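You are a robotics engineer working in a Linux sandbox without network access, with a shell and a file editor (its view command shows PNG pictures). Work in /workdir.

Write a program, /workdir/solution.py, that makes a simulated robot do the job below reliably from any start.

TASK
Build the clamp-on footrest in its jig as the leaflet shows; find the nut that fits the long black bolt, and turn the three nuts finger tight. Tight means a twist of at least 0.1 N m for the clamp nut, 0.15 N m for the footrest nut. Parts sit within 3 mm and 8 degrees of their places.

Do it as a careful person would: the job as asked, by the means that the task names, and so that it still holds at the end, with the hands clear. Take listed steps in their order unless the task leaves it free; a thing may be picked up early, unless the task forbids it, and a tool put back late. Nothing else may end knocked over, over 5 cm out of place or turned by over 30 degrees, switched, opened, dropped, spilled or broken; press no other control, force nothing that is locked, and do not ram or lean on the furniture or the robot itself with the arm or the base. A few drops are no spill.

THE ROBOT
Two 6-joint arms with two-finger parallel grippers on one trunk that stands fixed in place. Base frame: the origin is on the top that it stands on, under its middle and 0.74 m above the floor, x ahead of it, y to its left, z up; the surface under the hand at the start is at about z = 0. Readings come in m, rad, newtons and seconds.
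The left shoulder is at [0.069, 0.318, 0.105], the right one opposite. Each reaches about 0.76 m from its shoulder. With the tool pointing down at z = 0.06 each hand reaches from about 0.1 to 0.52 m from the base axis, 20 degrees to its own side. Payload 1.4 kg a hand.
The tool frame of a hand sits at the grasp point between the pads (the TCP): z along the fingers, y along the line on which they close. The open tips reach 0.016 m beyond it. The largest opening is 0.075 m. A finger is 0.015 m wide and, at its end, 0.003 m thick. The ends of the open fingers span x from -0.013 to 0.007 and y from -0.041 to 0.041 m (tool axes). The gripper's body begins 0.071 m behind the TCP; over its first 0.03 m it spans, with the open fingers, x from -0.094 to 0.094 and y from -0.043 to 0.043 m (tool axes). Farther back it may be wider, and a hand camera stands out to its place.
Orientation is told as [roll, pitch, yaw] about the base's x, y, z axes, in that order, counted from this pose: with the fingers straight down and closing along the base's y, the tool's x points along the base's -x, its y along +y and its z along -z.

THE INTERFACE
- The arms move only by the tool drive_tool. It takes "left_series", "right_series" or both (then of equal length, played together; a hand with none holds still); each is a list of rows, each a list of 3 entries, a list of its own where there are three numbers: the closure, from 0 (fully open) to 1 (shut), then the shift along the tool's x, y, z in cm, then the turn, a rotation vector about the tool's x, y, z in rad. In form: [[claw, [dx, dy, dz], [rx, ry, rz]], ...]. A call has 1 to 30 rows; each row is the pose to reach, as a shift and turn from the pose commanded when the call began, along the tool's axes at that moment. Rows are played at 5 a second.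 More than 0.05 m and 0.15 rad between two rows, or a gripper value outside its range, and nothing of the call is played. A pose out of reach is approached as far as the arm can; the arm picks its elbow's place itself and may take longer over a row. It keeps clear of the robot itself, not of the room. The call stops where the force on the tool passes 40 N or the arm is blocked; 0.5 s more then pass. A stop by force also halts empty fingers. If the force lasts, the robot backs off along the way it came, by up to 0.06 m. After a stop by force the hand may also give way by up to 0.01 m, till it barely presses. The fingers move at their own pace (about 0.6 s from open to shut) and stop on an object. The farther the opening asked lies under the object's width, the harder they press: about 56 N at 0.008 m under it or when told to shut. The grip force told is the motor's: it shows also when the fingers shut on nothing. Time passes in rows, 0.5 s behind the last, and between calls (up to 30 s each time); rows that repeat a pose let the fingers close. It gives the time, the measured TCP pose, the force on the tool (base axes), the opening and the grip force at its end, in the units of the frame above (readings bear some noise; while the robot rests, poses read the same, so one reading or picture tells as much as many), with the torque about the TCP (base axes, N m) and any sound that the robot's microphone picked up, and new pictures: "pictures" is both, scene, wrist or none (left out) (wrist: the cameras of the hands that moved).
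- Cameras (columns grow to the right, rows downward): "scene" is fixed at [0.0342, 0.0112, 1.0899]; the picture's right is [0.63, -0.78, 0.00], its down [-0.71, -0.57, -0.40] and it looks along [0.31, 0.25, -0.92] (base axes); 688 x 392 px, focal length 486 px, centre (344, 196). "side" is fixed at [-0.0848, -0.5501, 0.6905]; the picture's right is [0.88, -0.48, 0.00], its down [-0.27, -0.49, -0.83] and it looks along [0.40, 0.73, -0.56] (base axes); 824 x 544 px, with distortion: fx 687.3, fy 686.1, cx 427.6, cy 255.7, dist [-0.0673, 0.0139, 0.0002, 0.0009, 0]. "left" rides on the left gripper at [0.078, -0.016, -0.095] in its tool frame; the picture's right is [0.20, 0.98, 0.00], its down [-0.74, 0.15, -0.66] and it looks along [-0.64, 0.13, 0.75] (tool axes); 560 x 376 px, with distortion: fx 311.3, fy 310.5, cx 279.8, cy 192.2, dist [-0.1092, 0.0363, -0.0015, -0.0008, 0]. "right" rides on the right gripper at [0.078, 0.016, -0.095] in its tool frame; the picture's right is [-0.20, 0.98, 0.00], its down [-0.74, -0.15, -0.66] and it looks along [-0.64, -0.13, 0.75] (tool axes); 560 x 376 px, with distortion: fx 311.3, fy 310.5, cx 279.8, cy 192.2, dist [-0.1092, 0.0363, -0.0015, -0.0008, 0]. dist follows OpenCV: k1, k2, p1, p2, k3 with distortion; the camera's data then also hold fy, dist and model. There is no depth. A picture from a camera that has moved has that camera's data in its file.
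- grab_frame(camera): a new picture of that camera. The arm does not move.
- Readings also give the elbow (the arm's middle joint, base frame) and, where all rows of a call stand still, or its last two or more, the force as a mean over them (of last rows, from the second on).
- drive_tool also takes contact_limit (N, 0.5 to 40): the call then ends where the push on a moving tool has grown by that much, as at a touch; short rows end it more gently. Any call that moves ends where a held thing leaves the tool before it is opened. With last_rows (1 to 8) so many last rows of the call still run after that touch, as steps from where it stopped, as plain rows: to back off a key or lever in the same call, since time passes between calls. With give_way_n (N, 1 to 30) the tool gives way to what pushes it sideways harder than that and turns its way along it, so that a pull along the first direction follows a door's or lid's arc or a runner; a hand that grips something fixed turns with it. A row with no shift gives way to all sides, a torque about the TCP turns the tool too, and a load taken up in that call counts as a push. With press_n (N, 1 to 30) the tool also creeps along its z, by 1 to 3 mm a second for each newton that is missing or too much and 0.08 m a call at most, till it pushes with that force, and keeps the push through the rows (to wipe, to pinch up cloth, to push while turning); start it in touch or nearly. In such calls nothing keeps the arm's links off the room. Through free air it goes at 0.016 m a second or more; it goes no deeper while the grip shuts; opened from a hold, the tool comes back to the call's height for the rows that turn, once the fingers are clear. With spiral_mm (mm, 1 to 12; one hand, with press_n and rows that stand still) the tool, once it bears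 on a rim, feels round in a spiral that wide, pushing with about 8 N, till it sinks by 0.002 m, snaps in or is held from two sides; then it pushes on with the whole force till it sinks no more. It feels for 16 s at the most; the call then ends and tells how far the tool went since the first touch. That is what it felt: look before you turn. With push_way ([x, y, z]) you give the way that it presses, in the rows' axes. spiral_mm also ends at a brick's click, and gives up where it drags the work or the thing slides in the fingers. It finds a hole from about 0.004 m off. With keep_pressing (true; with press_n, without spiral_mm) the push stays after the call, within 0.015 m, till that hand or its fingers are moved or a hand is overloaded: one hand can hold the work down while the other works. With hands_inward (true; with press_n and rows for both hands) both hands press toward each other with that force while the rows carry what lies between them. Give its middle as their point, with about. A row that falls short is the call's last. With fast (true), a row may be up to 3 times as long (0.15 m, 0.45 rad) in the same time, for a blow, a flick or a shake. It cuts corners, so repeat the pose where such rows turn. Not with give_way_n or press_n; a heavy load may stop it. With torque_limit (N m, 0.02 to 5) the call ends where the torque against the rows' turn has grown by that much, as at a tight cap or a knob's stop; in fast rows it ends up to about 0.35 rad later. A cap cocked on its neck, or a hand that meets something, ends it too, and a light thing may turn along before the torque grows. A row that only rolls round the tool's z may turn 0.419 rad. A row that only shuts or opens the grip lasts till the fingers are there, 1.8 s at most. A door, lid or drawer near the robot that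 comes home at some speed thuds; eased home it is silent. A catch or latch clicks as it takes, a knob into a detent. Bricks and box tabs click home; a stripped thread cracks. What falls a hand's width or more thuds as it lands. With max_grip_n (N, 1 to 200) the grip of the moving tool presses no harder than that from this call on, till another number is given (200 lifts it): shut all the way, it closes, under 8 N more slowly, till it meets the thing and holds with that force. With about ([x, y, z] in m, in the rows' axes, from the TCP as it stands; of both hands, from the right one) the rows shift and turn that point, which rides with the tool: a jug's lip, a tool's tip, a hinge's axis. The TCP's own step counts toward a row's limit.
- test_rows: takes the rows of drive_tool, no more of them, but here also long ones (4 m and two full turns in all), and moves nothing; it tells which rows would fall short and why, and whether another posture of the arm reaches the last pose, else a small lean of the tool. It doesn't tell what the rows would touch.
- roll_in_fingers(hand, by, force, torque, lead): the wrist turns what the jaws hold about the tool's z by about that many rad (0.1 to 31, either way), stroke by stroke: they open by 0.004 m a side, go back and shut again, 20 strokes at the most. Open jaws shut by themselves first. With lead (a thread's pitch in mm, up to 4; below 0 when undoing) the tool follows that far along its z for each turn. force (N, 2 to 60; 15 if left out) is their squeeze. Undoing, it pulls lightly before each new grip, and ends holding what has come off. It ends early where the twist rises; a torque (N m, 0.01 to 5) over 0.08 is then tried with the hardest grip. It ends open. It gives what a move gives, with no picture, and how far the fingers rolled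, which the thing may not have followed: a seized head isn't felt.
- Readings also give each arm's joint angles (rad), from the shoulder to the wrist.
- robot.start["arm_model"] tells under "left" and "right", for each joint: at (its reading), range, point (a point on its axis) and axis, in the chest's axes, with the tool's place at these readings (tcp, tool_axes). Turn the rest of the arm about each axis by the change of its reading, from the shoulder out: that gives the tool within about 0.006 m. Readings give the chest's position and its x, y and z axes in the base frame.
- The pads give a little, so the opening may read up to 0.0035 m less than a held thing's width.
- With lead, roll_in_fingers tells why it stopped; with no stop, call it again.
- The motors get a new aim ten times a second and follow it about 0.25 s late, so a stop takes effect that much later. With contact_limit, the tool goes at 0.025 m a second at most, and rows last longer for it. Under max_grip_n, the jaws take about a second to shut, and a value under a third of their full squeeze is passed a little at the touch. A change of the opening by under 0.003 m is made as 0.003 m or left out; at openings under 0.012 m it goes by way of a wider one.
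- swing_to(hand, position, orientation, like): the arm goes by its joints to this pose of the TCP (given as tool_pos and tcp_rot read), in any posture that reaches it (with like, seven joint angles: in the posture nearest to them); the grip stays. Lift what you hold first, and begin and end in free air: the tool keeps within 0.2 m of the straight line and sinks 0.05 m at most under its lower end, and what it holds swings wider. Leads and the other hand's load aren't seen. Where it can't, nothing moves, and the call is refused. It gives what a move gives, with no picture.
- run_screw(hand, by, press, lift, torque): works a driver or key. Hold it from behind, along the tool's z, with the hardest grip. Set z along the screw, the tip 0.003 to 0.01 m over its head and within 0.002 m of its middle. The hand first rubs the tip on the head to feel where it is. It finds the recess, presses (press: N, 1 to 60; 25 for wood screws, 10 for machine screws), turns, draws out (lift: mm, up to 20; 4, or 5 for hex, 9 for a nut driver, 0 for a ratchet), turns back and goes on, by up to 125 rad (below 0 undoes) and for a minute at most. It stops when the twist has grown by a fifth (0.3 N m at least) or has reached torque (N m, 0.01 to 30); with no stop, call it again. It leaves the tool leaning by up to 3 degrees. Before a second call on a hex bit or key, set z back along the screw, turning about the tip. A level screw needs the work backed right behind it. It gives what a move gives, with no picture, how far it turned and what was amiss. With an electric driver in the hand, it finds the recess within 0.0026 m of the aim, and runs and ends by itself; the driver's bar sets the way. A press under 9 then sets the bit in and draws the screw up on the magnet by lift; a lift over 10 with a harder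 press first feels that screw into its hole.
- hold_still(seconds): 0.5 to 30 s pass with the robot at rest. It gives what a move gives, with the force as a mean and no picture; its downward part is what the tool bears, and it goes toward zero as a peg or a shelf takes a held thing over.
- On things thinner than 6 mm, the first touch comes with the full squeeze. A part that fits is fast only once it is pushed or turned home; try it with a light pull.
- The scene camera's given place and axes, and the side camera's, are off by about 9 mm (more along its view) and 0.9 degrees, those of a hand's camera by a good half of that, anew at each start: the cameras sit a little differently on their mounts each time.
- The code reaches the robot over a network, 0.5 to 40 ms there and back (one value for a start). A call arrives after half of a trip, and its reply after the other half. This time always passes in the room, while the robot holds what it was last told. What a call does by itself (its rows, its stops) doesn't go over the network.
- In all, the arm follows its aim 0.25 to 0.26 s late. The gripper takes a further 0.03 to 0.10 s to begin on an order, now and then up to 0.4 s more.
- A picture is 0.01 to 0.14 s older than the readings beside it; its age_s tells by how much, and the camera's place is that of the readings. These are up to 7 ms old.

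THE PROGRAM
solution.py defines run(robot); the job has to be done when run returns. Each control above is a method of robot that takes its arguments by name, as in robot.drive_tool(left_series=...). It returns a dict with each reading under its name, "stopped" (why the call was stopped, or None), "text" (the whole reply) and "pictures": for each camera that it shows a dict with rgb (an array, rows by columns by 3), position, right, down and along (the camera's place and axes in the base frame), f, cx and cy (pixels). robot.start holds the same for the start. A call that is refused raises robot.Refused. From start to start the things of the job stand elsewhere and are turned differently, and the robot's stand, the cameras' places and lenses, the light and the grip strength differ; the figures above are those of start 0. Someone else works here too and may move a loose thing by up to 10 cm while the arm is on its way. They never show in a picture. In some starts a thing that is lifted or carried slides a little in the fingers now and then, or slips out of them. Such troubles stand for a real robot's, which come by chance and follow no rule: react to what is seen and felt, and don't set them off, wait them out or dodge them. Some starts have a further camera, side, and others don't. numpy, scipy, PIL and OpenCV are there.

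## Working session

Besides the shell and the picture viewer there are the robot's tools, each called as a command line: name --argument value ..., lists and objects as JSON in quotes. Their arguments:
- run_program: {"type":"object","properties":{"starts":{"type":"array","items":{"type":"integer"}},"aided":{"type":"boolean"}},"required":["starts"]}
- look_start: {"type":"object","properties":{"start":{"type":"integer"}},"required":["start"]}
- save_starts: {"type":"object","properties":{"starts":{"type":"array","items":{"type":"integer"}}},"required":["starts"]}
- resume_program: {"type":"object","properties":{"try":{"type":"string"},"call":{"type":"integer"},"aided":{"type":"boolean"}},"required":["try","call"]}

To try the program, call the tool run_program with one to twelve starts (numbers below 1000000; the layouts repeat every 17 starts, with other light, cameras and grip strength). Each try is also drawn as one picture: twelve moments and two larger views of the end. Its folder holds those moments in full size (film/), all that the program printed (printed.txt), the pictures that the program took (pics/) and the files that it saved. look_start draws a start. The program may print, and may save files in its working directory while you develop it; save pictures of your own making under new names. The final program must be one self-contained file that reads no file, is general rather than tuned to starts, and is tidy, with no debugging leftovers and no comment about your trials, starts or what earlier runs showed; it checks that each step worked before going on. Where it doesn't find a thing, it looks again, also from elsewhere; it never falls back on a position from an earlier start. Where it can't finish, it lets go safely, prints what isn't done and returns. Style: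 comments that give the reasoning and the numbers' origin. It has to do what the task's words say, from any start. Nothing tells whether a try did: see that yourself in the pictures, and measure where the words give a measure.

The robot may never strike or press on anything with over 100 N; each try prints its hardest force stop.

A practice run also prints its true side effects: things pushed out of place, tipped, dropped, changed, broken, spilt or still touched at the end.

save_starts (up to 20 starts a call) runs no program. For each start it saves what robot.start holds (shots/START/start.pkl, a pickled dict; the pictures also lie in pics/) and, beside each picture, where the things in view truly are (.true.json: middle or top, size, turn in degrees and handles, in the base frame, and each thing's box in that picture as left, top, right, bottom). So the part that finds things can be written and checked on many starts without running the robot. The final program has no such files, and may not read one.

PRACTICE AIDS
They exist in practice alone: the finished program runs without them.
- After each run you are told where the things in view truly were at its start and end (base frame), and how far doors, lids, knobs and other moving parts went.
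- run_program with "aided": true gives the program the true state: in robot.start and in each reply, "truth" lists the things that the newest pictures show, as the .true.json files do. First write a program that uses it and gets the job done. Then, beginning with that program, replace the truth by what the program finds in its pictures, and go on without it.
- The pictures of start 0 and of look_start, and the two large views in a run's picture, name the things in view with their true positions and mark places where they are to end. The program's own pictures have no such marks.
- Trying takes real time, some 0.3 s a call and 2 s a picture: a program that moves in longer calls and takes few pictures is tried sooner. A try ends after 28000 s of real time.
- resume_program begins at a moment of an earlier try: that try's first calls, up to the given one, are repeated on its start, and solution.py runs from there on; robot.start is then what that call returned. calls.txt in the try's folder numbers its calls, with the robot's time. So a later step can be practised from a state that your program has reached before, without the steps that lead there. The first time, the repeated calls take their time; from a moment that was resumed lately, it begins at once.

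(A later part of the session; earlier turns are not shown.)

run_program --starts '[8]' --aided true

```text
start 8: the program ran to its end; ended at 2490 s after 1190 calls; force stops 0; side effects: fr washer is still touched; picture: runs/012_start8/film.png
truly, at the start (base frame, m): clamp u-bolt middle [0.233, 0.285, 0.033], turned -90.0 degrees; long black footrest bolt middle [0.2, 0.35, 0.053], turned -104.0 degrees; crash bar tube middle [0.462, 0.234, 0.014], turned -175.0 degrees; clamp saddle middle [0.323, 0.368, 0.007], turned 6.0 degrees; footrest bracket middle [0.229, 0.13, 0.013], turned -99.0 degrees; footrest rubber middle [0.465, 0.381, 0.036], turned 129.0 degrees; footrest washer middle [0.475, -0.014, 0.002], turned -97.0 degrees; clamp nut middle [0.269, 0.236, 0.006], turned -27.0 degrees; clamp nut middle [0.258, -0.056, 0.006], turned 112.0 degrees; footrest nut middle [0.482, 0.13, 0.007], turned -38.0 degrees; large bezel middle [0.343, -0.285, 0.007], turned -90.0 degrees; small bezel middle [0.338, -0.203, 0.007], turned -90.0 degrees; speedometer middle [0.25, -0.29, 0.013], turned -90.0 degrees; fuel gauge middle [0.25, -0.211, 0.013], turned -90.0 degrees; warning bulb middle [0.223, -0.366, 0.016], turned -90.0 degrees; leaflet middle [0.607, -0.455, 0.133], turned -90.0 degrees
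truly, at the end (base frame, m): clamp u-bolt middle [0.348, 0.16, 0.043], turned -90.0 degrees; long black footrest bolt middle [0.348, 0.088, 0.099], turned 150.0 degrees; crash bar tube middle [0.347, 0.16, 0.034], turned 90.0 degrees; clamp saddle middle [0.348, 0.16, 0.049], turned -90.0 degrees; footrest bracket middle [0.348, 0.133, 0.059], turned -90.0 degrees; footrest rubber middle [0.342, -0.049, 0.017], turned 49.0 degrees; footrest washer middle [0.347, 0.07, 0.268], turned -110.0 degrees; clamp nut middle [0.348, 0.179, 0.067], turned -45.0 degrees; clamp nut middle [0.348, 0.141, 0.067], turned 25.0 degrees; footrest nut middle [0.482, 0.13, 0.007], turned -38.0 degrees; warning bulb middle [0.223, -0.408, 0.016], turned -90.0 degrees; warning bulb middle [0.223, -0.45, 0.016], turned -90.0 degrees; warning bulb middle [0.223, -0.366, 0.016], turned -90.0 degrees; speedometer middle [0.25, -0.29, 0.013], turned -90.0 degrees; large bezel middle [0.343, -0.285, 0.007], turned -90.0 degrees; oversize nut middle [0.313, 0.005, 0.008], turned -50.0 degrees
TROUBLE the fingers missed the clamp nut 0.0154
TROUBLE the fingers missed the clamp nut 0.0159
TROUBLE the rubber does not go in
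a view is left out: no free way
TROUBLE the rubber does not go in
a view is left out: no free way
TROUBLE the rubber does not go in
a view is left out: no free way
TROUBLE the rubber does not go in
a view is left out: no free way
TROUBLE the washer does not go in
TROUBLE the washer does not go in
FAILED step 8 there is no place to put the washer down
```

```bash
cd /workdir && grep -n checkpoint runs/012_start8/notes.txt | tr '\n' ' '; echo; awk '/checkpoint 5/{f=1} f' runs/012_start8/notes.txt | grep -v '^ sight\|^  miss' | cut -c1-330 | head -64
```

```text
1:checkpoint 0 call 57 19:checkpoint 1 call 102 31:checkpoint 2 call 135 46:checkpoint 3 call 176 60:checkpoint 4 call 216 80:checkpoint 5 call 264 103:checkpoint 6 call 338 137:checkpoint 7 call 633 328:checkpoint 8 call 1028 
checkpoint 5 call 264
inspect clamp nut [0.48] clamp nut [257.2,-61.5,0.5] 0.0
clamp nut plan 0.16 pitch -0.5 [-4.5,0.0,18.6]
 over 0.5 [1.0,3.0,0.0]
 at [-0.3,1.3,0.5]
TROUBLE the fingers missed the clamp nut 0.0154
inspect clamp nut [0.48] clamp nut [257.1,-60.9,1.1] 0.0
clamp nut plan 0.17 pitch -0.5 [-4.5,0.0,18.6]
 over 0.54 [2.0,-1.0,0.0]
 at [0.3,-0.5,0.5]
TROUBLE the fingers missed the clamp nut 0.0159
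inspect clamp nut [0.53] clamp nut [255.3,-60.3,1.0] 0.0
clamp nut plan 0.16 pitch -0.5 [-4.5,0.0,18.6]
 over 0.56 [-2.5,-0.5,0.0]
 at [-0.0,0.0,-0.4]
 nut on [-0.0,8.2,69.6,1000.0] 12
 seated bol 0.53 [0.1,-0.6,0.4]0 U-b 0.57 [-0.4,0.5,-0.5]0 tub 0.68 [2.3,-0.6,-0.1]1 sad 0.74 [-0.4,-0.2,-0.0]1 bra 0.69 [0.4,0.5,-0.2]0 cla 0.64 [-0.1,-0.0,6.8]0
checkpoint 6 call 338
inspect clamp nut [0.45] clamp nut [267.4,232.8,-0.1] 0.0
clamp nut plan 0.00 pitch -0.1 [-2.0,0.0,18.0]
 over 0.41 [0.5,0.5,0.0]
 at [0.3,0.2,-0.2]
 nut on [-0.1,48.2,67.3,1000.0] 18
 seated bol 0.11 [0.4,-1.4,0.3]1 U-b 0.02 [-0.6,0.4,-0.5]0 tub 0.67 [2.0,0.7,-0.1]1 sad 0.53 [0.6,0.5,-0.4]1 bra 0.62 [0.3,-0.1,-0.2]0 cla 0.42 [0.3,-0.7,6.1]0 cla 0.52 [0.1,0.7,5.9]0
 strokes pitch -0.5 [6.46 4.1 ]
  T 2.09 z67.6 w16.2/16.2 m0.08  T 2.08 z67.2 w11.9/11.9 m0.04  T 2.09 z66.8 w12.2/11.9 m0.05  T 2.10 z66.4 w11.9/11.9 m0.07  T 2.08 z66.0 w12.2/11.9 m0.09  T 2.10 z65.6 w11.9/11.9 m0.04  T 2.09 z65.1 w11.9/11.9 m0.06  T 2.09 z64.7 w11.9/11.9 m0.07  T 2.10 z64.3 w11.9/11.9 m0.08  T 2.09 z63.9 w16.2/16.2 m0.07  T 2.09 z63.5 w11.9
 seated bol 0.27 [0.5,-2.3,0.8]1 U-b 0.01 [-0.5,0.4,-0.5]0 tub 0.63 [2.4,0.5,0.1]1 sad 0.20 [0.3,0.4,-0.6]0 bra 0.53 [-0.5,1.4,0.3]0 cla 0.32 [1.4,-0.8,-0.2]0 cla 0.35 [1.3,0.6,5.2]0
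 strokes pitch -0.2 [7.25 4.01]
  T 3.06 z66.6 w12.2/12.2 m0.09  T 3.14 z66.0 w12.2/12.2 m0.06  T 3.14 z65.4 w12.2/12.2 m0.05  T 3.15 z64.7 w12.2/12.2 m0.09  T 3.14 z64.1 w12.2/12.2 m0.07  T 3.14 z63.5 w12.2/12.2 m0.07  T 3.14 z62.9 w12.2/12.2 m0.06  T 1.12 z62.6 w12.2/12.2 m0.07
 seated bol 0.51 [0.2,-2.1,0.8]2 U-b -1.00 [-0.6,0.3,-0.5]0 tub 0.66 [2.4,0.6,-0.1]0 sad 0.62 [0.3,-0.4,-0.2]0 bra 0.63 [-0.3,0.8,-0.5]0 cla 0.49 [0.3,-0.8,0.3]0 cla 0.56 [0.6,-0.3,1.0]0
 strokes pitch -0.1 [7.85 5.93]
  T 1.20 z62.0 w12.2/12.2 m0.05  T 1.05 z61.8 w12.2/12.2 m0.03  T 1.05 z61.6 w12.2/12.2 m0.08  T 1.05 z61.4 w12.2/12.2 m0.04  T 1.04 z61.2 w15.9/12.2 m0.05  T 0.89 z61.0 w12.2/12.2 m0.09
 strokes pitch -0.2 [7.25 4.01]
  T 3.08 z62.4 w12.2/12.2 m0.04  T 3.14 z61.7 w12.2/11.9 m0.07  T 0.07 z61.7 w12.2/12.2 m0.00
 strokes pitch -0.1 [7.85 5.85]
  T 1.30 z60.7 w12.2/12.2 m0.04  T 1.03 z60.5 w12.2/12.2 m0.06  T 1.05 z60.3 w12.2/12.2 m0.07  T 1.04 z60.1 w12.2/12.2 m0.10  T 1.04 z59.9 w12.2/12.2 m0.15  T 0.78 z59.8 w12.2/12.2 m0.14
 strokes pitch -0.2 [7.25 4.01]
  T 3.06 z61.1 w12.4/12.2 m0.12the left arm stopped: stopped in row 3 (left hand): the torque grew by the amount asked; the commanded pose is now the measured one
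  T 0.15 z61.1 w12.2/12.2 m-0.12
 strokes pitch 0.1 [7.07 5.85]
the left arm stopped: stopped in row 3 (left hand): the torque grew by the amount asked; the commanded pose is now the measured one
  T 0.04 z59.7 w12.2/12.4 m0.05
 seated bol 0.37 [0.7,-3.1,0.6]3 U-b 0.38 [-0.2,0.3,-0.4]0 tub 0.66 [2.4,0.3,0.3]0 sad 0.54 [0.0,-0.5,-0.4]0 bra 0.69 [-0.3,0.3,-0.4]0 cla 0.32 [-0.4,-1.6,-2.2]0 cla 0.50 [0.4,-0.2,-1.5]0
checkpoint 7 call 633
inspect rubber [0.81] rubber [464.2,381.2,-0.9] 0.0
rubber plan 0.09 pitch -0.4 [-4.0,0.0,35.7]
 over 0.78 [-1.5,-1.0,0.0]
 at [0.2,0.1,-1.3]
  caught [3.4,-2.5,10.1] 0 [1.9, -1.6, 5.6]
  caught [4.6,-3.3,9.9] 0.001 [1.6, -2.0, 5.2]
  caught [5.8,-4.0,9.7] 0.002 [-0.2, 0.5, 8.1]
  caught [5.1,-3.1,10.3] 0.003 [2.6, -1.3, 6.6]
  caught [7.3,-4.3,9.5] None [0.2, -0.2, 8.7]
  caught [5.5,-3.4,9.0] 0 [0.0, -1.0, 5.6]
  caught [6.3,-4.0,9.0] 0.001 [-0.2, -0.5, 9.0]
  caught [6.9,-3.9,8.9] 0.002 [-0.4, -0.4, 6.5]
  caught [4.0,-2.9,9.2] 0.003 [0.8, -1.8, 4.8]
  caught [8.0,-4.9,9.0] None [1.4, -1.1, 8.4]
  caught [3.1,-2.3,8.8] 0 [1.8, -1.2, 6.5]
  caught [6.4,-4.6,8.9] 0.001 [1.5, -0.3, 7.8]
  caught [6.5,-4.6,8.7] 0.002 [0.3, -0.3, 6.2]
  caught [7.9,-4.6,8.9] 0.003 [1.2, -1.1, 8.5]
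  caught [7.5,-4.8,8.9] None [0.2, -1.3, 6.7]
TROUBLE the rubber does not go in
```

```bash
cd /workdir; ls; wc -l src/*.py; cat mk.sh; cat devrun.py; cat cfg.py; cat dev.py
```

```text
__pycache__
build.py
cfg.py
dev.py
devrun.py
edge.py
exp1.py
exp2.py
exp3.py
exp4.py
exp5.py
fingfit.py
jigfit.py
kin.py
kinfit.py
lib.py
mk.sh
mont.py
off.py
offl.py
old
partfit.py
pics
runs
shapes.py
shots
solution.py
src
start0
t.py
t2.py
t3.py
t4.py
truthtab.py
v
vis.py
   84 src/a_geom.py
  170 src/b_shapes.py
   75 src/c_arm.py
  208 src/d_view.py
  216 src/e_hand.py
  191 src/f_plan.py
  154 src/g_calib.py
  176 src/h_find.py
   90 src/i_grip.py
  244 src/j_work.py
  278 src/k_job.py
 1886 total
#!/bin/bash
# mk.sh [resume checkpoint or -] [last step]
cd /workdir; r=None; [ -n "$1" ] && [ "$1" != - ] && r="'$1'"
printf "\nRESUME=$r\nLAST=${2:-10}\n" > cfg.py; python3 build.py devrun.py cfg.py; python3 -c "import ast;ast.parse(open('solution.py').read())"


import sys,time,pickle,os,traceback; sys.path.insert(0,'/workdir')
import dev
LOG=[]
def note(*a,**k):
    print(*a,**k,file=LOG[0],flush=True)
    if a and str(a[0]).startswith(('TROUBLE','seek','bring')): print(str(a[0]),*a[1:])
def mm(v): return str(np.round(np.asarray(v)*1000,1).tolist()).replace(' ','')
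def run(robot):
    LOG[:]=[open('notes.txt','w')]
    robot=dev.Log(robot); np.set_printoptions(suppress=True,linewidth=200)
    if RESUME: job=dev.restore(RESUME,robot,globals()); first=int(RESUME.split('/s')[1])
    else:
        job=Job(robot); job.set_up(); first=0; note('checkpoint 0 call',dev.save(job,robot,'s0'))
    try:
        for i in range(first,LAST):
            job.do(i); note('checkpoint',i+1,'call',dev.save(job,robot,'s%d'%(i+1)))
        job.park(job.hand); print('DONE')
    except Trouble as t: print('FAILED step',i,t)
    except Exception: print(traceback.format_exc()[-700:])

RESUME=None
LAST=10
import pickle,time,numpy as np
from kin import *
class Log:
    """records every call and reply"""
    def __init__(s,robot):
        s.r=robot; s.start=robot.start; s.Refused=robot.Refused; s.f=open('log.pkl','wb'); s.n=0
        pickle.dump(('start',{},robot.start),s.f); s.f.flush()
    def __getattr__(s,name):
        def f(**k):
            t=time.time()
            s.n+=1
            r=getattr(s.r,name)(**k)
            r2=dict(r); r2['_real']=time.time()-t; r2['_n']=s.n
            pickle.dump((name,k,r2),s.f); s.f.flush()
            return r
        return f
    def note(s,tag,**k): pickle.dump(('note:'+tag,k,{}),s.f); s.f.flush()
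def load(p):
    L=[]
    with open(p+'/log.pkl','rb') as f:
        while True:
            try: L.append(pickle.load(f))
            except EOFError: break
    return L
class H:
    def __init__(s,robot,hand):
        s.r=robot; s.h=hand; s.arm=Arm(robot.start,hand); s.last=robot.start; s.claw=0; s.cp=None
    @property
    def p(s): return np.array(s.last[s.h+'_tool_pos'])
    @property
    def R(s): return rpy2R(s.last[s.h+'_tcp_rot'])
    @property
    def q(s): return np.array(s.last[s.h+'_joint angles'])[IDX]
    def swing(s,p,R):
        s.last=s.r.swing_to(hand=s.h,position=[float(x) for x in p],orientation=[float(x) for x in R2rpy(R)]); s.cp=np.array(p,float); s.cR=R
        s.r.note('cmd',p=s.cp,R=s.cR)
    def path(s,poses,**k):
        rows=[[s.claw,(100*s.cR.T@(p-s.cp)).tolist(),Rot.from_matrix(s.cR.T@R).as_rotvec().tolist()] for p,R in poses]
        s.last=s.r.drive_tool(**{s.h+'_series':rows},**k); s.cp=np.array(poses[-1][0],float); s.cR=poses[-1][1]
        s.r.note('cmd',p=s.cp,R=s.cR)
        return s.last
    def go(s,p,R,step=0.03,astep=0.12,hold=0,**k):
        p=np.array(p,float); w=Rot.from_matrix(R@s.cR.T).as_rotvec()
        n=min(30-hold,int(max(1,np.ceil(np.linalg.norm(p-s.cp)/step),np.ceil(np.linalg.norm(w)/astep))))
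        return s.path([(s.cp+(p-s.cp)*i/n,rv(w*i/n)@s.cR) for i in range(1,n+1)]+[(p,R)]*hold,**k)
    def look(s): return s.r.grab_frame(camera=s.h)['pictures'][s.h]
import io,sys
class _P(pickle.Pickler):
    def persistent_id(s,o):
        if isinstance(o,Log): return ('robot',)
        if isinstance(o,type) and o.__name__ in('Job','Hand','Arm','Bench','Thing','Shape','View','Step'): return ('class',o.__name__)
        if type(o).__name__=='Shape':
            g=type(o).__init__.__globals__
            for k,v in [*g['SHAPES'].items(),('jig',g['JIG'])]:
                if v is o: return ('shape',k)
def save(job,robot,name):
    with open(name+'.ck','wb') as f: _P(f).dump((job,robot.n))
    return robot.n
def restore(path,robot,g):
    class U(pickle.Unpickler):
        def persistent_load(s,p):
            if p[0]=='robot': return robot
            if p[0]=='class': return g[p[1]]
            return g['JIG'] if p[1]=='jig' else g['SHAPES'][p[1]]
    job,n=U(open('/workdir/runs/'+path+'.ck','rb')).load()
    if robot is not None: robot.n=n
    return job
```

```bash
cd /workdir; cat src/a_geom.py src/b_shapes.py src/c_arm.py
```

```text
"""Builds the clamp-on footrest in its jig.

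The arm's readings are several degrees off, and the parts fit within half a millimetre. So the
program first calibrates the arm and its camera on the jig, and from then on measures everything
by fitting models of the parts to the edges in the hand camera's pictures: the part on the table
before each grasp, and the held part together with its seat before each insertion.

Poses are 4 x 4 matrices in the base frame, in metres. Shapes are given in millimetres.
"""
import copy
import functools
import itertools

import cv2
import numpy as np
from scipy import ndimage
from scipy.spatial import ConvexHull
from scipy.spatial.transform import Rotation

MM = 1e-3
PI = np.pi
norm = np.linalg.norm
inv = np.linalg.inv


class Trouble(Exception):
    """A step did not work out; it may be tried again."""


class Stopped(Trouble):
    """The robot ended a move early."""


# ---------------------------------------------------------------------------------- geometry

def pose(shift=(0, 0, 0), turn=(0, 0, 0)):
    """The pose with this origin and rotation vector; either may be a stack."""
    shift, turn = np.broadcast_arrays(np.asarray(shift, float), np.asarray(turn, float))
    T = np.zeros(shift.shape[:-1] + (4, 4))
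    T[..., :3, :3] = Rotation.from_rotvec(turn.reshape(-1, 3).copy()).as_matrix().reshape(T.shape[:-2] + (3, 3))
    T[..., :3, 3] = shift
    T[..., 3, 3] = 1
    return T


def about(axis, angle):
    return pose(turn=np.multiply.outer(angle, np.eye(3)["xyz".index(axis)]))


def up(height):
    return pose(np.multiply.outer(height, [0, 0, 1.0]))


def turn_of(T):
    return Rotation.from_matrix(T[..., :3, :3]).as_rotvec()


def yaw_of(T):
    return np.arctan2(T[..., 1, 0], T[..., 0, 0])


def tilt_of(T):
    return np.arccos(np.clip(T[..., 2, 2], -1, 1))


def apply(T, points):
    return points @ np.swapaxes(T[..., :3, :3], -1, -2) + T[..., None, :3, 3]


def moved(T, x):
    """T shifted by x[:3] and turned about its own origin by x[3:], both along its own axes."""
    return T @ pose(x[..., :3], x[..., 3:6])


def wrap(angle, period=2 * PI):
    return (angle + period / 2) % period - period / 2


def grid(*axes):
    return np.stack(np.meshgrid(*axes, indexing="ij"), -1).reshape(-1, len(axes)).astype(float)


# The tool pointing straight down, closing along the base's y: the interface's zero orientation.
DOWN = about("y", PI)


# ---------------------------------------------------------------------------------- shapes

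def ring(radius, z, x=0, y=0, n=24):
    angle = np.arange(n) * 2 * PI / n
    return np.c_[x + radius * np.cos(angle), y + radius * np.sin(angle), np.full(n, float(z))]


def cylinder(radius, z0, z1, x=0, y=0, n=24):
    return np.vstack([ring(radius, z0, x, y, n), ring(radius, z1, x, y, n)])


def box(x0, x1, y0, y1, z0, z1):
    return grid((x0, x1), (y0, y1), (z0, z1))


class Shape:
    """Convex solids with points along their edges.

    Of smooth solids only the outline shows. Holes are drawn as loops on faces that look up, and
    lines show from the +x side.
    """

    def __init__(self, solids, holes=(), smooth=(), lines=(), step=1.2):
        self.solids = [points * MM for points in list(solids) + list(smooth)]
        self.corners = np.vstack(self.solids)
        self.planes, edges = [], []
        for k, points in enumerate(self.solids):
            hull = ConvexHull(points)
            self.planes.append(np.unique(hull.equations.round(6), axis=0))
            faces = hull.equations[:, :3]
            for f, (corners, neighbours) in enumerate(zip(hull.simplices, hull.neighbors)):
                for j, g in enumerate(neighbours):
                    cos = faces[f] @ faces[g]
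                    if g > f and cos < 0.9999 and (k < len(solids) or cos > 0.8):
                        edges.append([*points[np.delete(corners, j)], faces[f], faces[g]])
        for loop in holes:
            edges += [[a * MM, b * MM, (0, 0, 1), (0, 0, 1)] for a, b in zip(loop, np.roll(loop, 1, 0))]
        for line in lines:
            edges += [[a * MM, b * MM, (1, 0, 0), (1, 0, 0)] for a, b in zip(line, line[1:])]
        a, b, left, right = np.transpose(edges, (1, 0, 2))
        length = norm(b - a, axis=1)
        count = np.maximum(1, np.round(length / (step * MM))).astype(int)
        e = np.repeat(np.arange(len(a)), count)
        along = np.concatenate([(np.arange(n) + 0.5) / n for n in count])
        self.points = a[e] + (b - a)[e] * along[:, None]
        self.tangents = ((b - a) / length[:, None])[e]
        self.faces = np.stack([left[e], right[e]])
        cos = (left * right).sum(1)[e]
        self.sharp = (cos < 0.8) | (cos == 1)
        self.balls = [self.ball(points) for points in self.solids]
        self.centre, self.radius = self.ball(self.corners)

    @staticmethod
    def ball(points):
        centre = (points.max(0) + points.min(0)) / 2
        return centre, norm(points - centre, axis=1).max()

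    def hides(self, eye, points, grow):
        """Which points lie behind the solids, grown by so much, as seen from the eye."""
        length = norm(points - eye, axis=1)
        rays = (points - eye) / length[:, None]
        hidden = np.zeros(len(points), bool)
        for planes, (centre, radius) in zip(self.planes, self.balls):
            off = centre - eye
            k = np.flatnonzero((off @ off - (rays @ off) ** 2 < (radius + abs(grow)) ** 2) & ~hidden)
            slope = rays[k] @ planes[:, :3].T + 1e-12
            cut = (grow - planes[:, :3] @ eye - planes[:, 3]) / slope
            enter, leave = np.where(slope < 0, cut, 0).max(1), np.where(slope > 0, cut, 9).min(1)
            hidden[k] = (enter < leave) & (enter < length[k])
        return hidden

    def seen(self, eye):
        """The edge points that show from the eye: sharp edges that face it, and the outline."""
        rays = eye - self.points
        a, b = (self.faces * rays).sum(2) / norm(rays, axis=1)
        k = np.flatnonzero(np.where(self.sharp, np.maximum(a, b) > 0.05, a * b < 0))
        return k[~self.hides(eye, self.points[k], -0.15 * MM)]

    def distance(self, points, within):
        """How far the points are from the solids (at least; negative inside), up to 'within'."""
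        out = np.full(len(points), float(within))
        near = np.flatnonzero(((points - self.centre) ** 2).sum(1) < (self.radius + within) ** 2)
        for planes, (centre, radius) in zip(self.planes, self.balls):
            k = near[((points[near] - centre) ** 2).sum(1) < (radius + within) ** 2]
            out[k] = np.minimum(out[k], (points[k] @ planes[:, :3].T + planes[:, 3]).max(1))
        return out


# The sizes below were measured on the parts with the calibrated hand camera. Each part has its
# origin in the middle of its underside and its length along x; the tube's is in its middle.
LEG = 19                # half the distance between the U-bolt's legs
U_Y, POST_Y = 27.5, -44.5       # where the U-bolt and the long bolt stand in the jig
BRACKET_HOLES = ((4.5, -45.5), (4.5, -7.5), (7.4, 45.5))


def jig_shape():
    solids = [box(-63.7, 63.7, -72.15, 72.15, 0, 11.8), cylinder(17.9, 11.8, 46.5, y=POST_Y, n=32),
              cylinder(18, 46.5, 54, y=POST_Y, n=6)]
    for s in (-1, 1):
        solids += [box(s * 58.4, s * 60.9, U_Y - 20, U_Y + 20, 11.8, 34),                 # a cradle's end
                   box(-8.9, 8.9, U_Y + s * 25.4, U_Y + s * 29, 11.8, 36)]                # a fork's back
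        for t in (-1, 1):
            solids += [box(s * 46.1, s * 58.4, U_Y + t * 14.5, U_Y + t * 20, 11.8, 33.2),  # their sides
                       box(s * 4.3, s * 8.9, U_Y + t * 15.5, U_Y + t * 25.4, 11.8, 33.1),
                       cylinder(4.3, 11.8, 15.1, s * 56, t * 64.5, 6)]                     # a screw
    return Shape(solids, [ring(12.86, 54, y=POST_Y, n=6)], step=2.5)


def u_bolt_shape():
    rings = [apply(about("y", a), ring(4, 0, x=LEG, n=16)) + (0, 0, 23) for a in np.linspace(0, PI, 11)]
    return Shape([cylinder(4, 60, 61, s * LEG, n=16) for s in (-1, 1)],
                 smooth=[cylinder(4, 23, 60, s * LEG, n=16) for s in (-1, 1)]
                 + [np.vstack(pair) for pair in zip(rings, rings[1:])])


def nut_shape(flange, corner, hole, height):
    return Shape([cylinder(flange, 0, 1.8), cylinder(corner, 1.8, height, n=6)], [ring(hole, height)], step=0.8)


def finger_shape():
    """The finger on the tool's +y side, with its inner face at y = 0: (z, back edge, thickness)."""
    cuts = [(14.5, -6, 2.7), (3, -14.8, 4.7), (-17, -33, 9.5), (-37, -51, 17.5), (-55, -80, 25), (-68, -94, 25)]
    layers = [box(back, 6.3, 0, thick, z, z)[::2] for z, back, thick in cuts]
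    return Shape([np.vstack(pair) for pair in zip(layers, layers[1:])])


def open_fingers_outline():
    """The open fingers' outline as their camera sees it: each one's outer front and inner back edge."""
    front = [(6.2, 22.4, -48.2), (6.3, 15.9, -32.7), (6.4, 8.5, -15.5), (6, 7, -9.4), (6.4, 4.5, 3.2), (6, 3, 13.1)]
    back = [(5, 0, 14.5), (-6.1, -0.1, 13.5), (-8.8, -0.2, 10.1), (-18.2, -0.1, 0), (-28.9, 0.7, -11.9),
            (-40.8, 1.5, -25), (-51.3, 2.2, -36.7)]
    lines = [np.add(line, (0, 37.5, 0)) * (1, s, 1) for line in (front, back) for s in (-1, 1)]
    return Shape([box(-94, -84, -10, 10, -90, -71)], lines=lines, step=2)


JIG = jig_shape()
FINGER = finger_shape()
OPEN_FINGERS = open_fingers_outline()
TIP = 14.5 * MM         # how far the fingertips reach beyond the TCP
SHAPES = {
    "bolt": Shape([cylinder(11, 0, 7.5, n=6), cylinder(6, 7.5, 105)]),
    "U-bolt": u_bolt_shape(),
    "tube": Shape([cylinder(r, -half, half, n=32)[:, [2, 0, 1]] for r, half in ((14, 52), (13.9, 55))]),
    "saddle": Shape([box(-29.1, 29.1, -11.1, 11.1, 0, 14)], [ring(4.35, 14, s * LEG) for s in (-1, 1)]),
    "bracket": Shape([np.vstack([cylinder(15, 0, 6, s * 45.5) for s in (-1, 1)])],
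                     [ring(r, 6, x) for r, x in BRACKET_HOLES]),
    "rubber": Shape([cylinder(17, 0, 72, n=32)], [ring(7.45, 72)]),
    "washer": Shape([cylinder(16, 0, 3, n=32)], [ring(7.5, 3)]),
    "clamp nut": nut_shape(8.9, 7.45, 4.3, 11),
    "footrest nut": nut_shape(13, 11, 7, 14),           # M12, as the long bolt is
    "oversize nut": nut_shape(15, 12.8, 8.4, 15),
    "undersize nut": nut_shape(11.5, 9.5, 6.2, 13),
    "rest": Shape([box(-45, 45, -22.5, 22.5, 0, 1.5)] + [box(s * 39, s * 45, -22.5, 22.5, 1.5, 10) for s in (-1, 1)], step=2),
    "puck": Shape([cylinder(10, 0, 10)]),               # the wooden blocks under the bracket and the washer
    # A3 card that leans back at 63 degrees; its origin is in the middle of its front edge.
    "leaflet": Shape([np.array([(x, y, z) for x, z in ((0, 0), (135, 265), (193, 0)) for y in (-210, 210)], float)], step=6),
}


class Thing:
    """A shape at a pose."""

    def __init__(self, kind, T, shape=None):
        self.kind, self.T, self.shape = kind, T, shape or SHAPES[kind]

    @property
    def centre(self):
        return apply(self.T, self.shape.centre[None])[0]


# ---------------------------------------------------------------------------------- kinematics

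JOINTS = [0, 1, 3, 4, 5, 6]     # the readings list seven angles, of which the third is a dummy


class Arm:
    """The arm as its readings describe it: a waist, three parallel joints, wrist tilt and roll."""

    def __init__(self, start, side):
        model = start["arm_model"][side]
        self.limits = np.array(model["range"])[JOINTS]
        points = np.array(model["point"])[JOINTS] + start["chest position"]
        axes = np.array(model["axis"])[JOINTS]
        tool = pose(np.add(model["tcp"], start["chest position"]))
        tool[:3, :3] = np.transpose(model["tool_axes"])
        # Turned back to all angles zero, the arm stands square to the base's axes.
        self.set_joints(points, axes / norm(axes, axis=1)[:, None])
        back = self.links(-np.array(model["at"])[JOINTS])
        self.points = np.array([apply(T, p[None])[0] for T, p in zip(back, points)])
        self.points[:, 1] = self.points[0, 1]
        self.points[4:] = self.points[3, 0], self.points[0, 1], self.points[4, 2]
        self.axes = np.round([T[:3, :3] @ a for T, a in zip(back, axes)])
        self.set_joints(self.points, self.axes)
        self.tool = back[5] @ tool
        self.tool[:3, :3] = np.round(self.tool[:3, :3])
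        self.base = self.points[0, :2]

    def set_joints(self, points, axes):
        self.twists = np.zeros((6, 4, 4))
        self.twists[:, :3, :3] = np.cross(np.eye(3), axes[:, None])
        self.twists[:, :3, 3] = np.cross(points, axes)

    def links(self, q):
        """How each link has moved from where it is at all angles zero."""
        q = np.asarray(q)[..., None, None]
        T = np.eye(4) + np.sin(q) * self.twists + (1 - np.cos(q)) * (self.twists @ self.twists)
        for i in range(1, 6):
            T[..., i, :, :] = T[..., i - 1, :, :] @ T[..., i, :, :]
        return T

    def forward(self, q):
        return self.links(q)[..., 5, :, :] @ self.tool

    def inverse(self, T):
        """Joint angles with the elbow up, in closed form; NaN beyond the arm's length."""
        motion = T @ inv(self.tool)
        wrist = apply(motion, self.points[4:5])[..., 0, :]
        out = wrist[..., :2] - self.base
        waist = np.arctan2(out[..., 1], out[..., 0])
        M = about("z", -waist) @ motion
        sign = self.axes[4, 0]
        pitch = np.arctan2(sign * M[..., 0, 1], sign * M[..., 2, 1]) % (2 * PI)
        tilt = np.arccos(np.clip(M[..., 1, 1], -1, 1))
        roll = np.arctan2(sign * M[..., 1, 0], -sign * M[..., 1, 2])
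        # In the arm's plane a vector is z + ix, so that a turn about y is a factor exp(i angle).
        shoulder, elbow, fore, hand = self.points[1:5, 2] + 1j * (self.points[1:5, 0] - self.base[0])
        reach = wrist[..., 2] + 1j * norm(out, axis=-1) - (hand - fore) * np.exp(1j * pitch) - shoulder
        upper, lower = elbow - shoulder, fore - elbow
        cos = (abs(reach) ** 2 - abs(upper) ** 2 - abs(lower) ** 2) / (2 * abs(upper) * abs(lower))
        q3 = np.arccos(np.where(abs(cos) < 1, cos, np.nan)) - np.angle(lower / upper)
        q2 = np.angle(reach) - np.angle(upper + lower * np.exp(1j * q3))
        return np.stack([waist * self.axes[0, 2], q2, q3, pitch - q2 - q3, tilt, roll], -1)

    def room(self, q):
        """The least angle to a joint's limit."""
        return np.nan_to_num(np.minimum(q - self.limits[:, 0], self.limits[:, 1] - q), nan=-1).min(-1)

    def jacobian(self, q):
        """Shift and turn of the tool (base axes) for each joint."""
        L = self.links(q)
        axes = np.einsum("iab,ib->ia", L[:, :3, :3], self.axes)
        points = np.einsum("iab,ib->ia", L[:, :3, :3], self.points) + L[:, :3, 3]
        return np.vstack([np.cross(axes, (L[5] @ self.tool)[:3, 3] - points).T, axes.T])
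```

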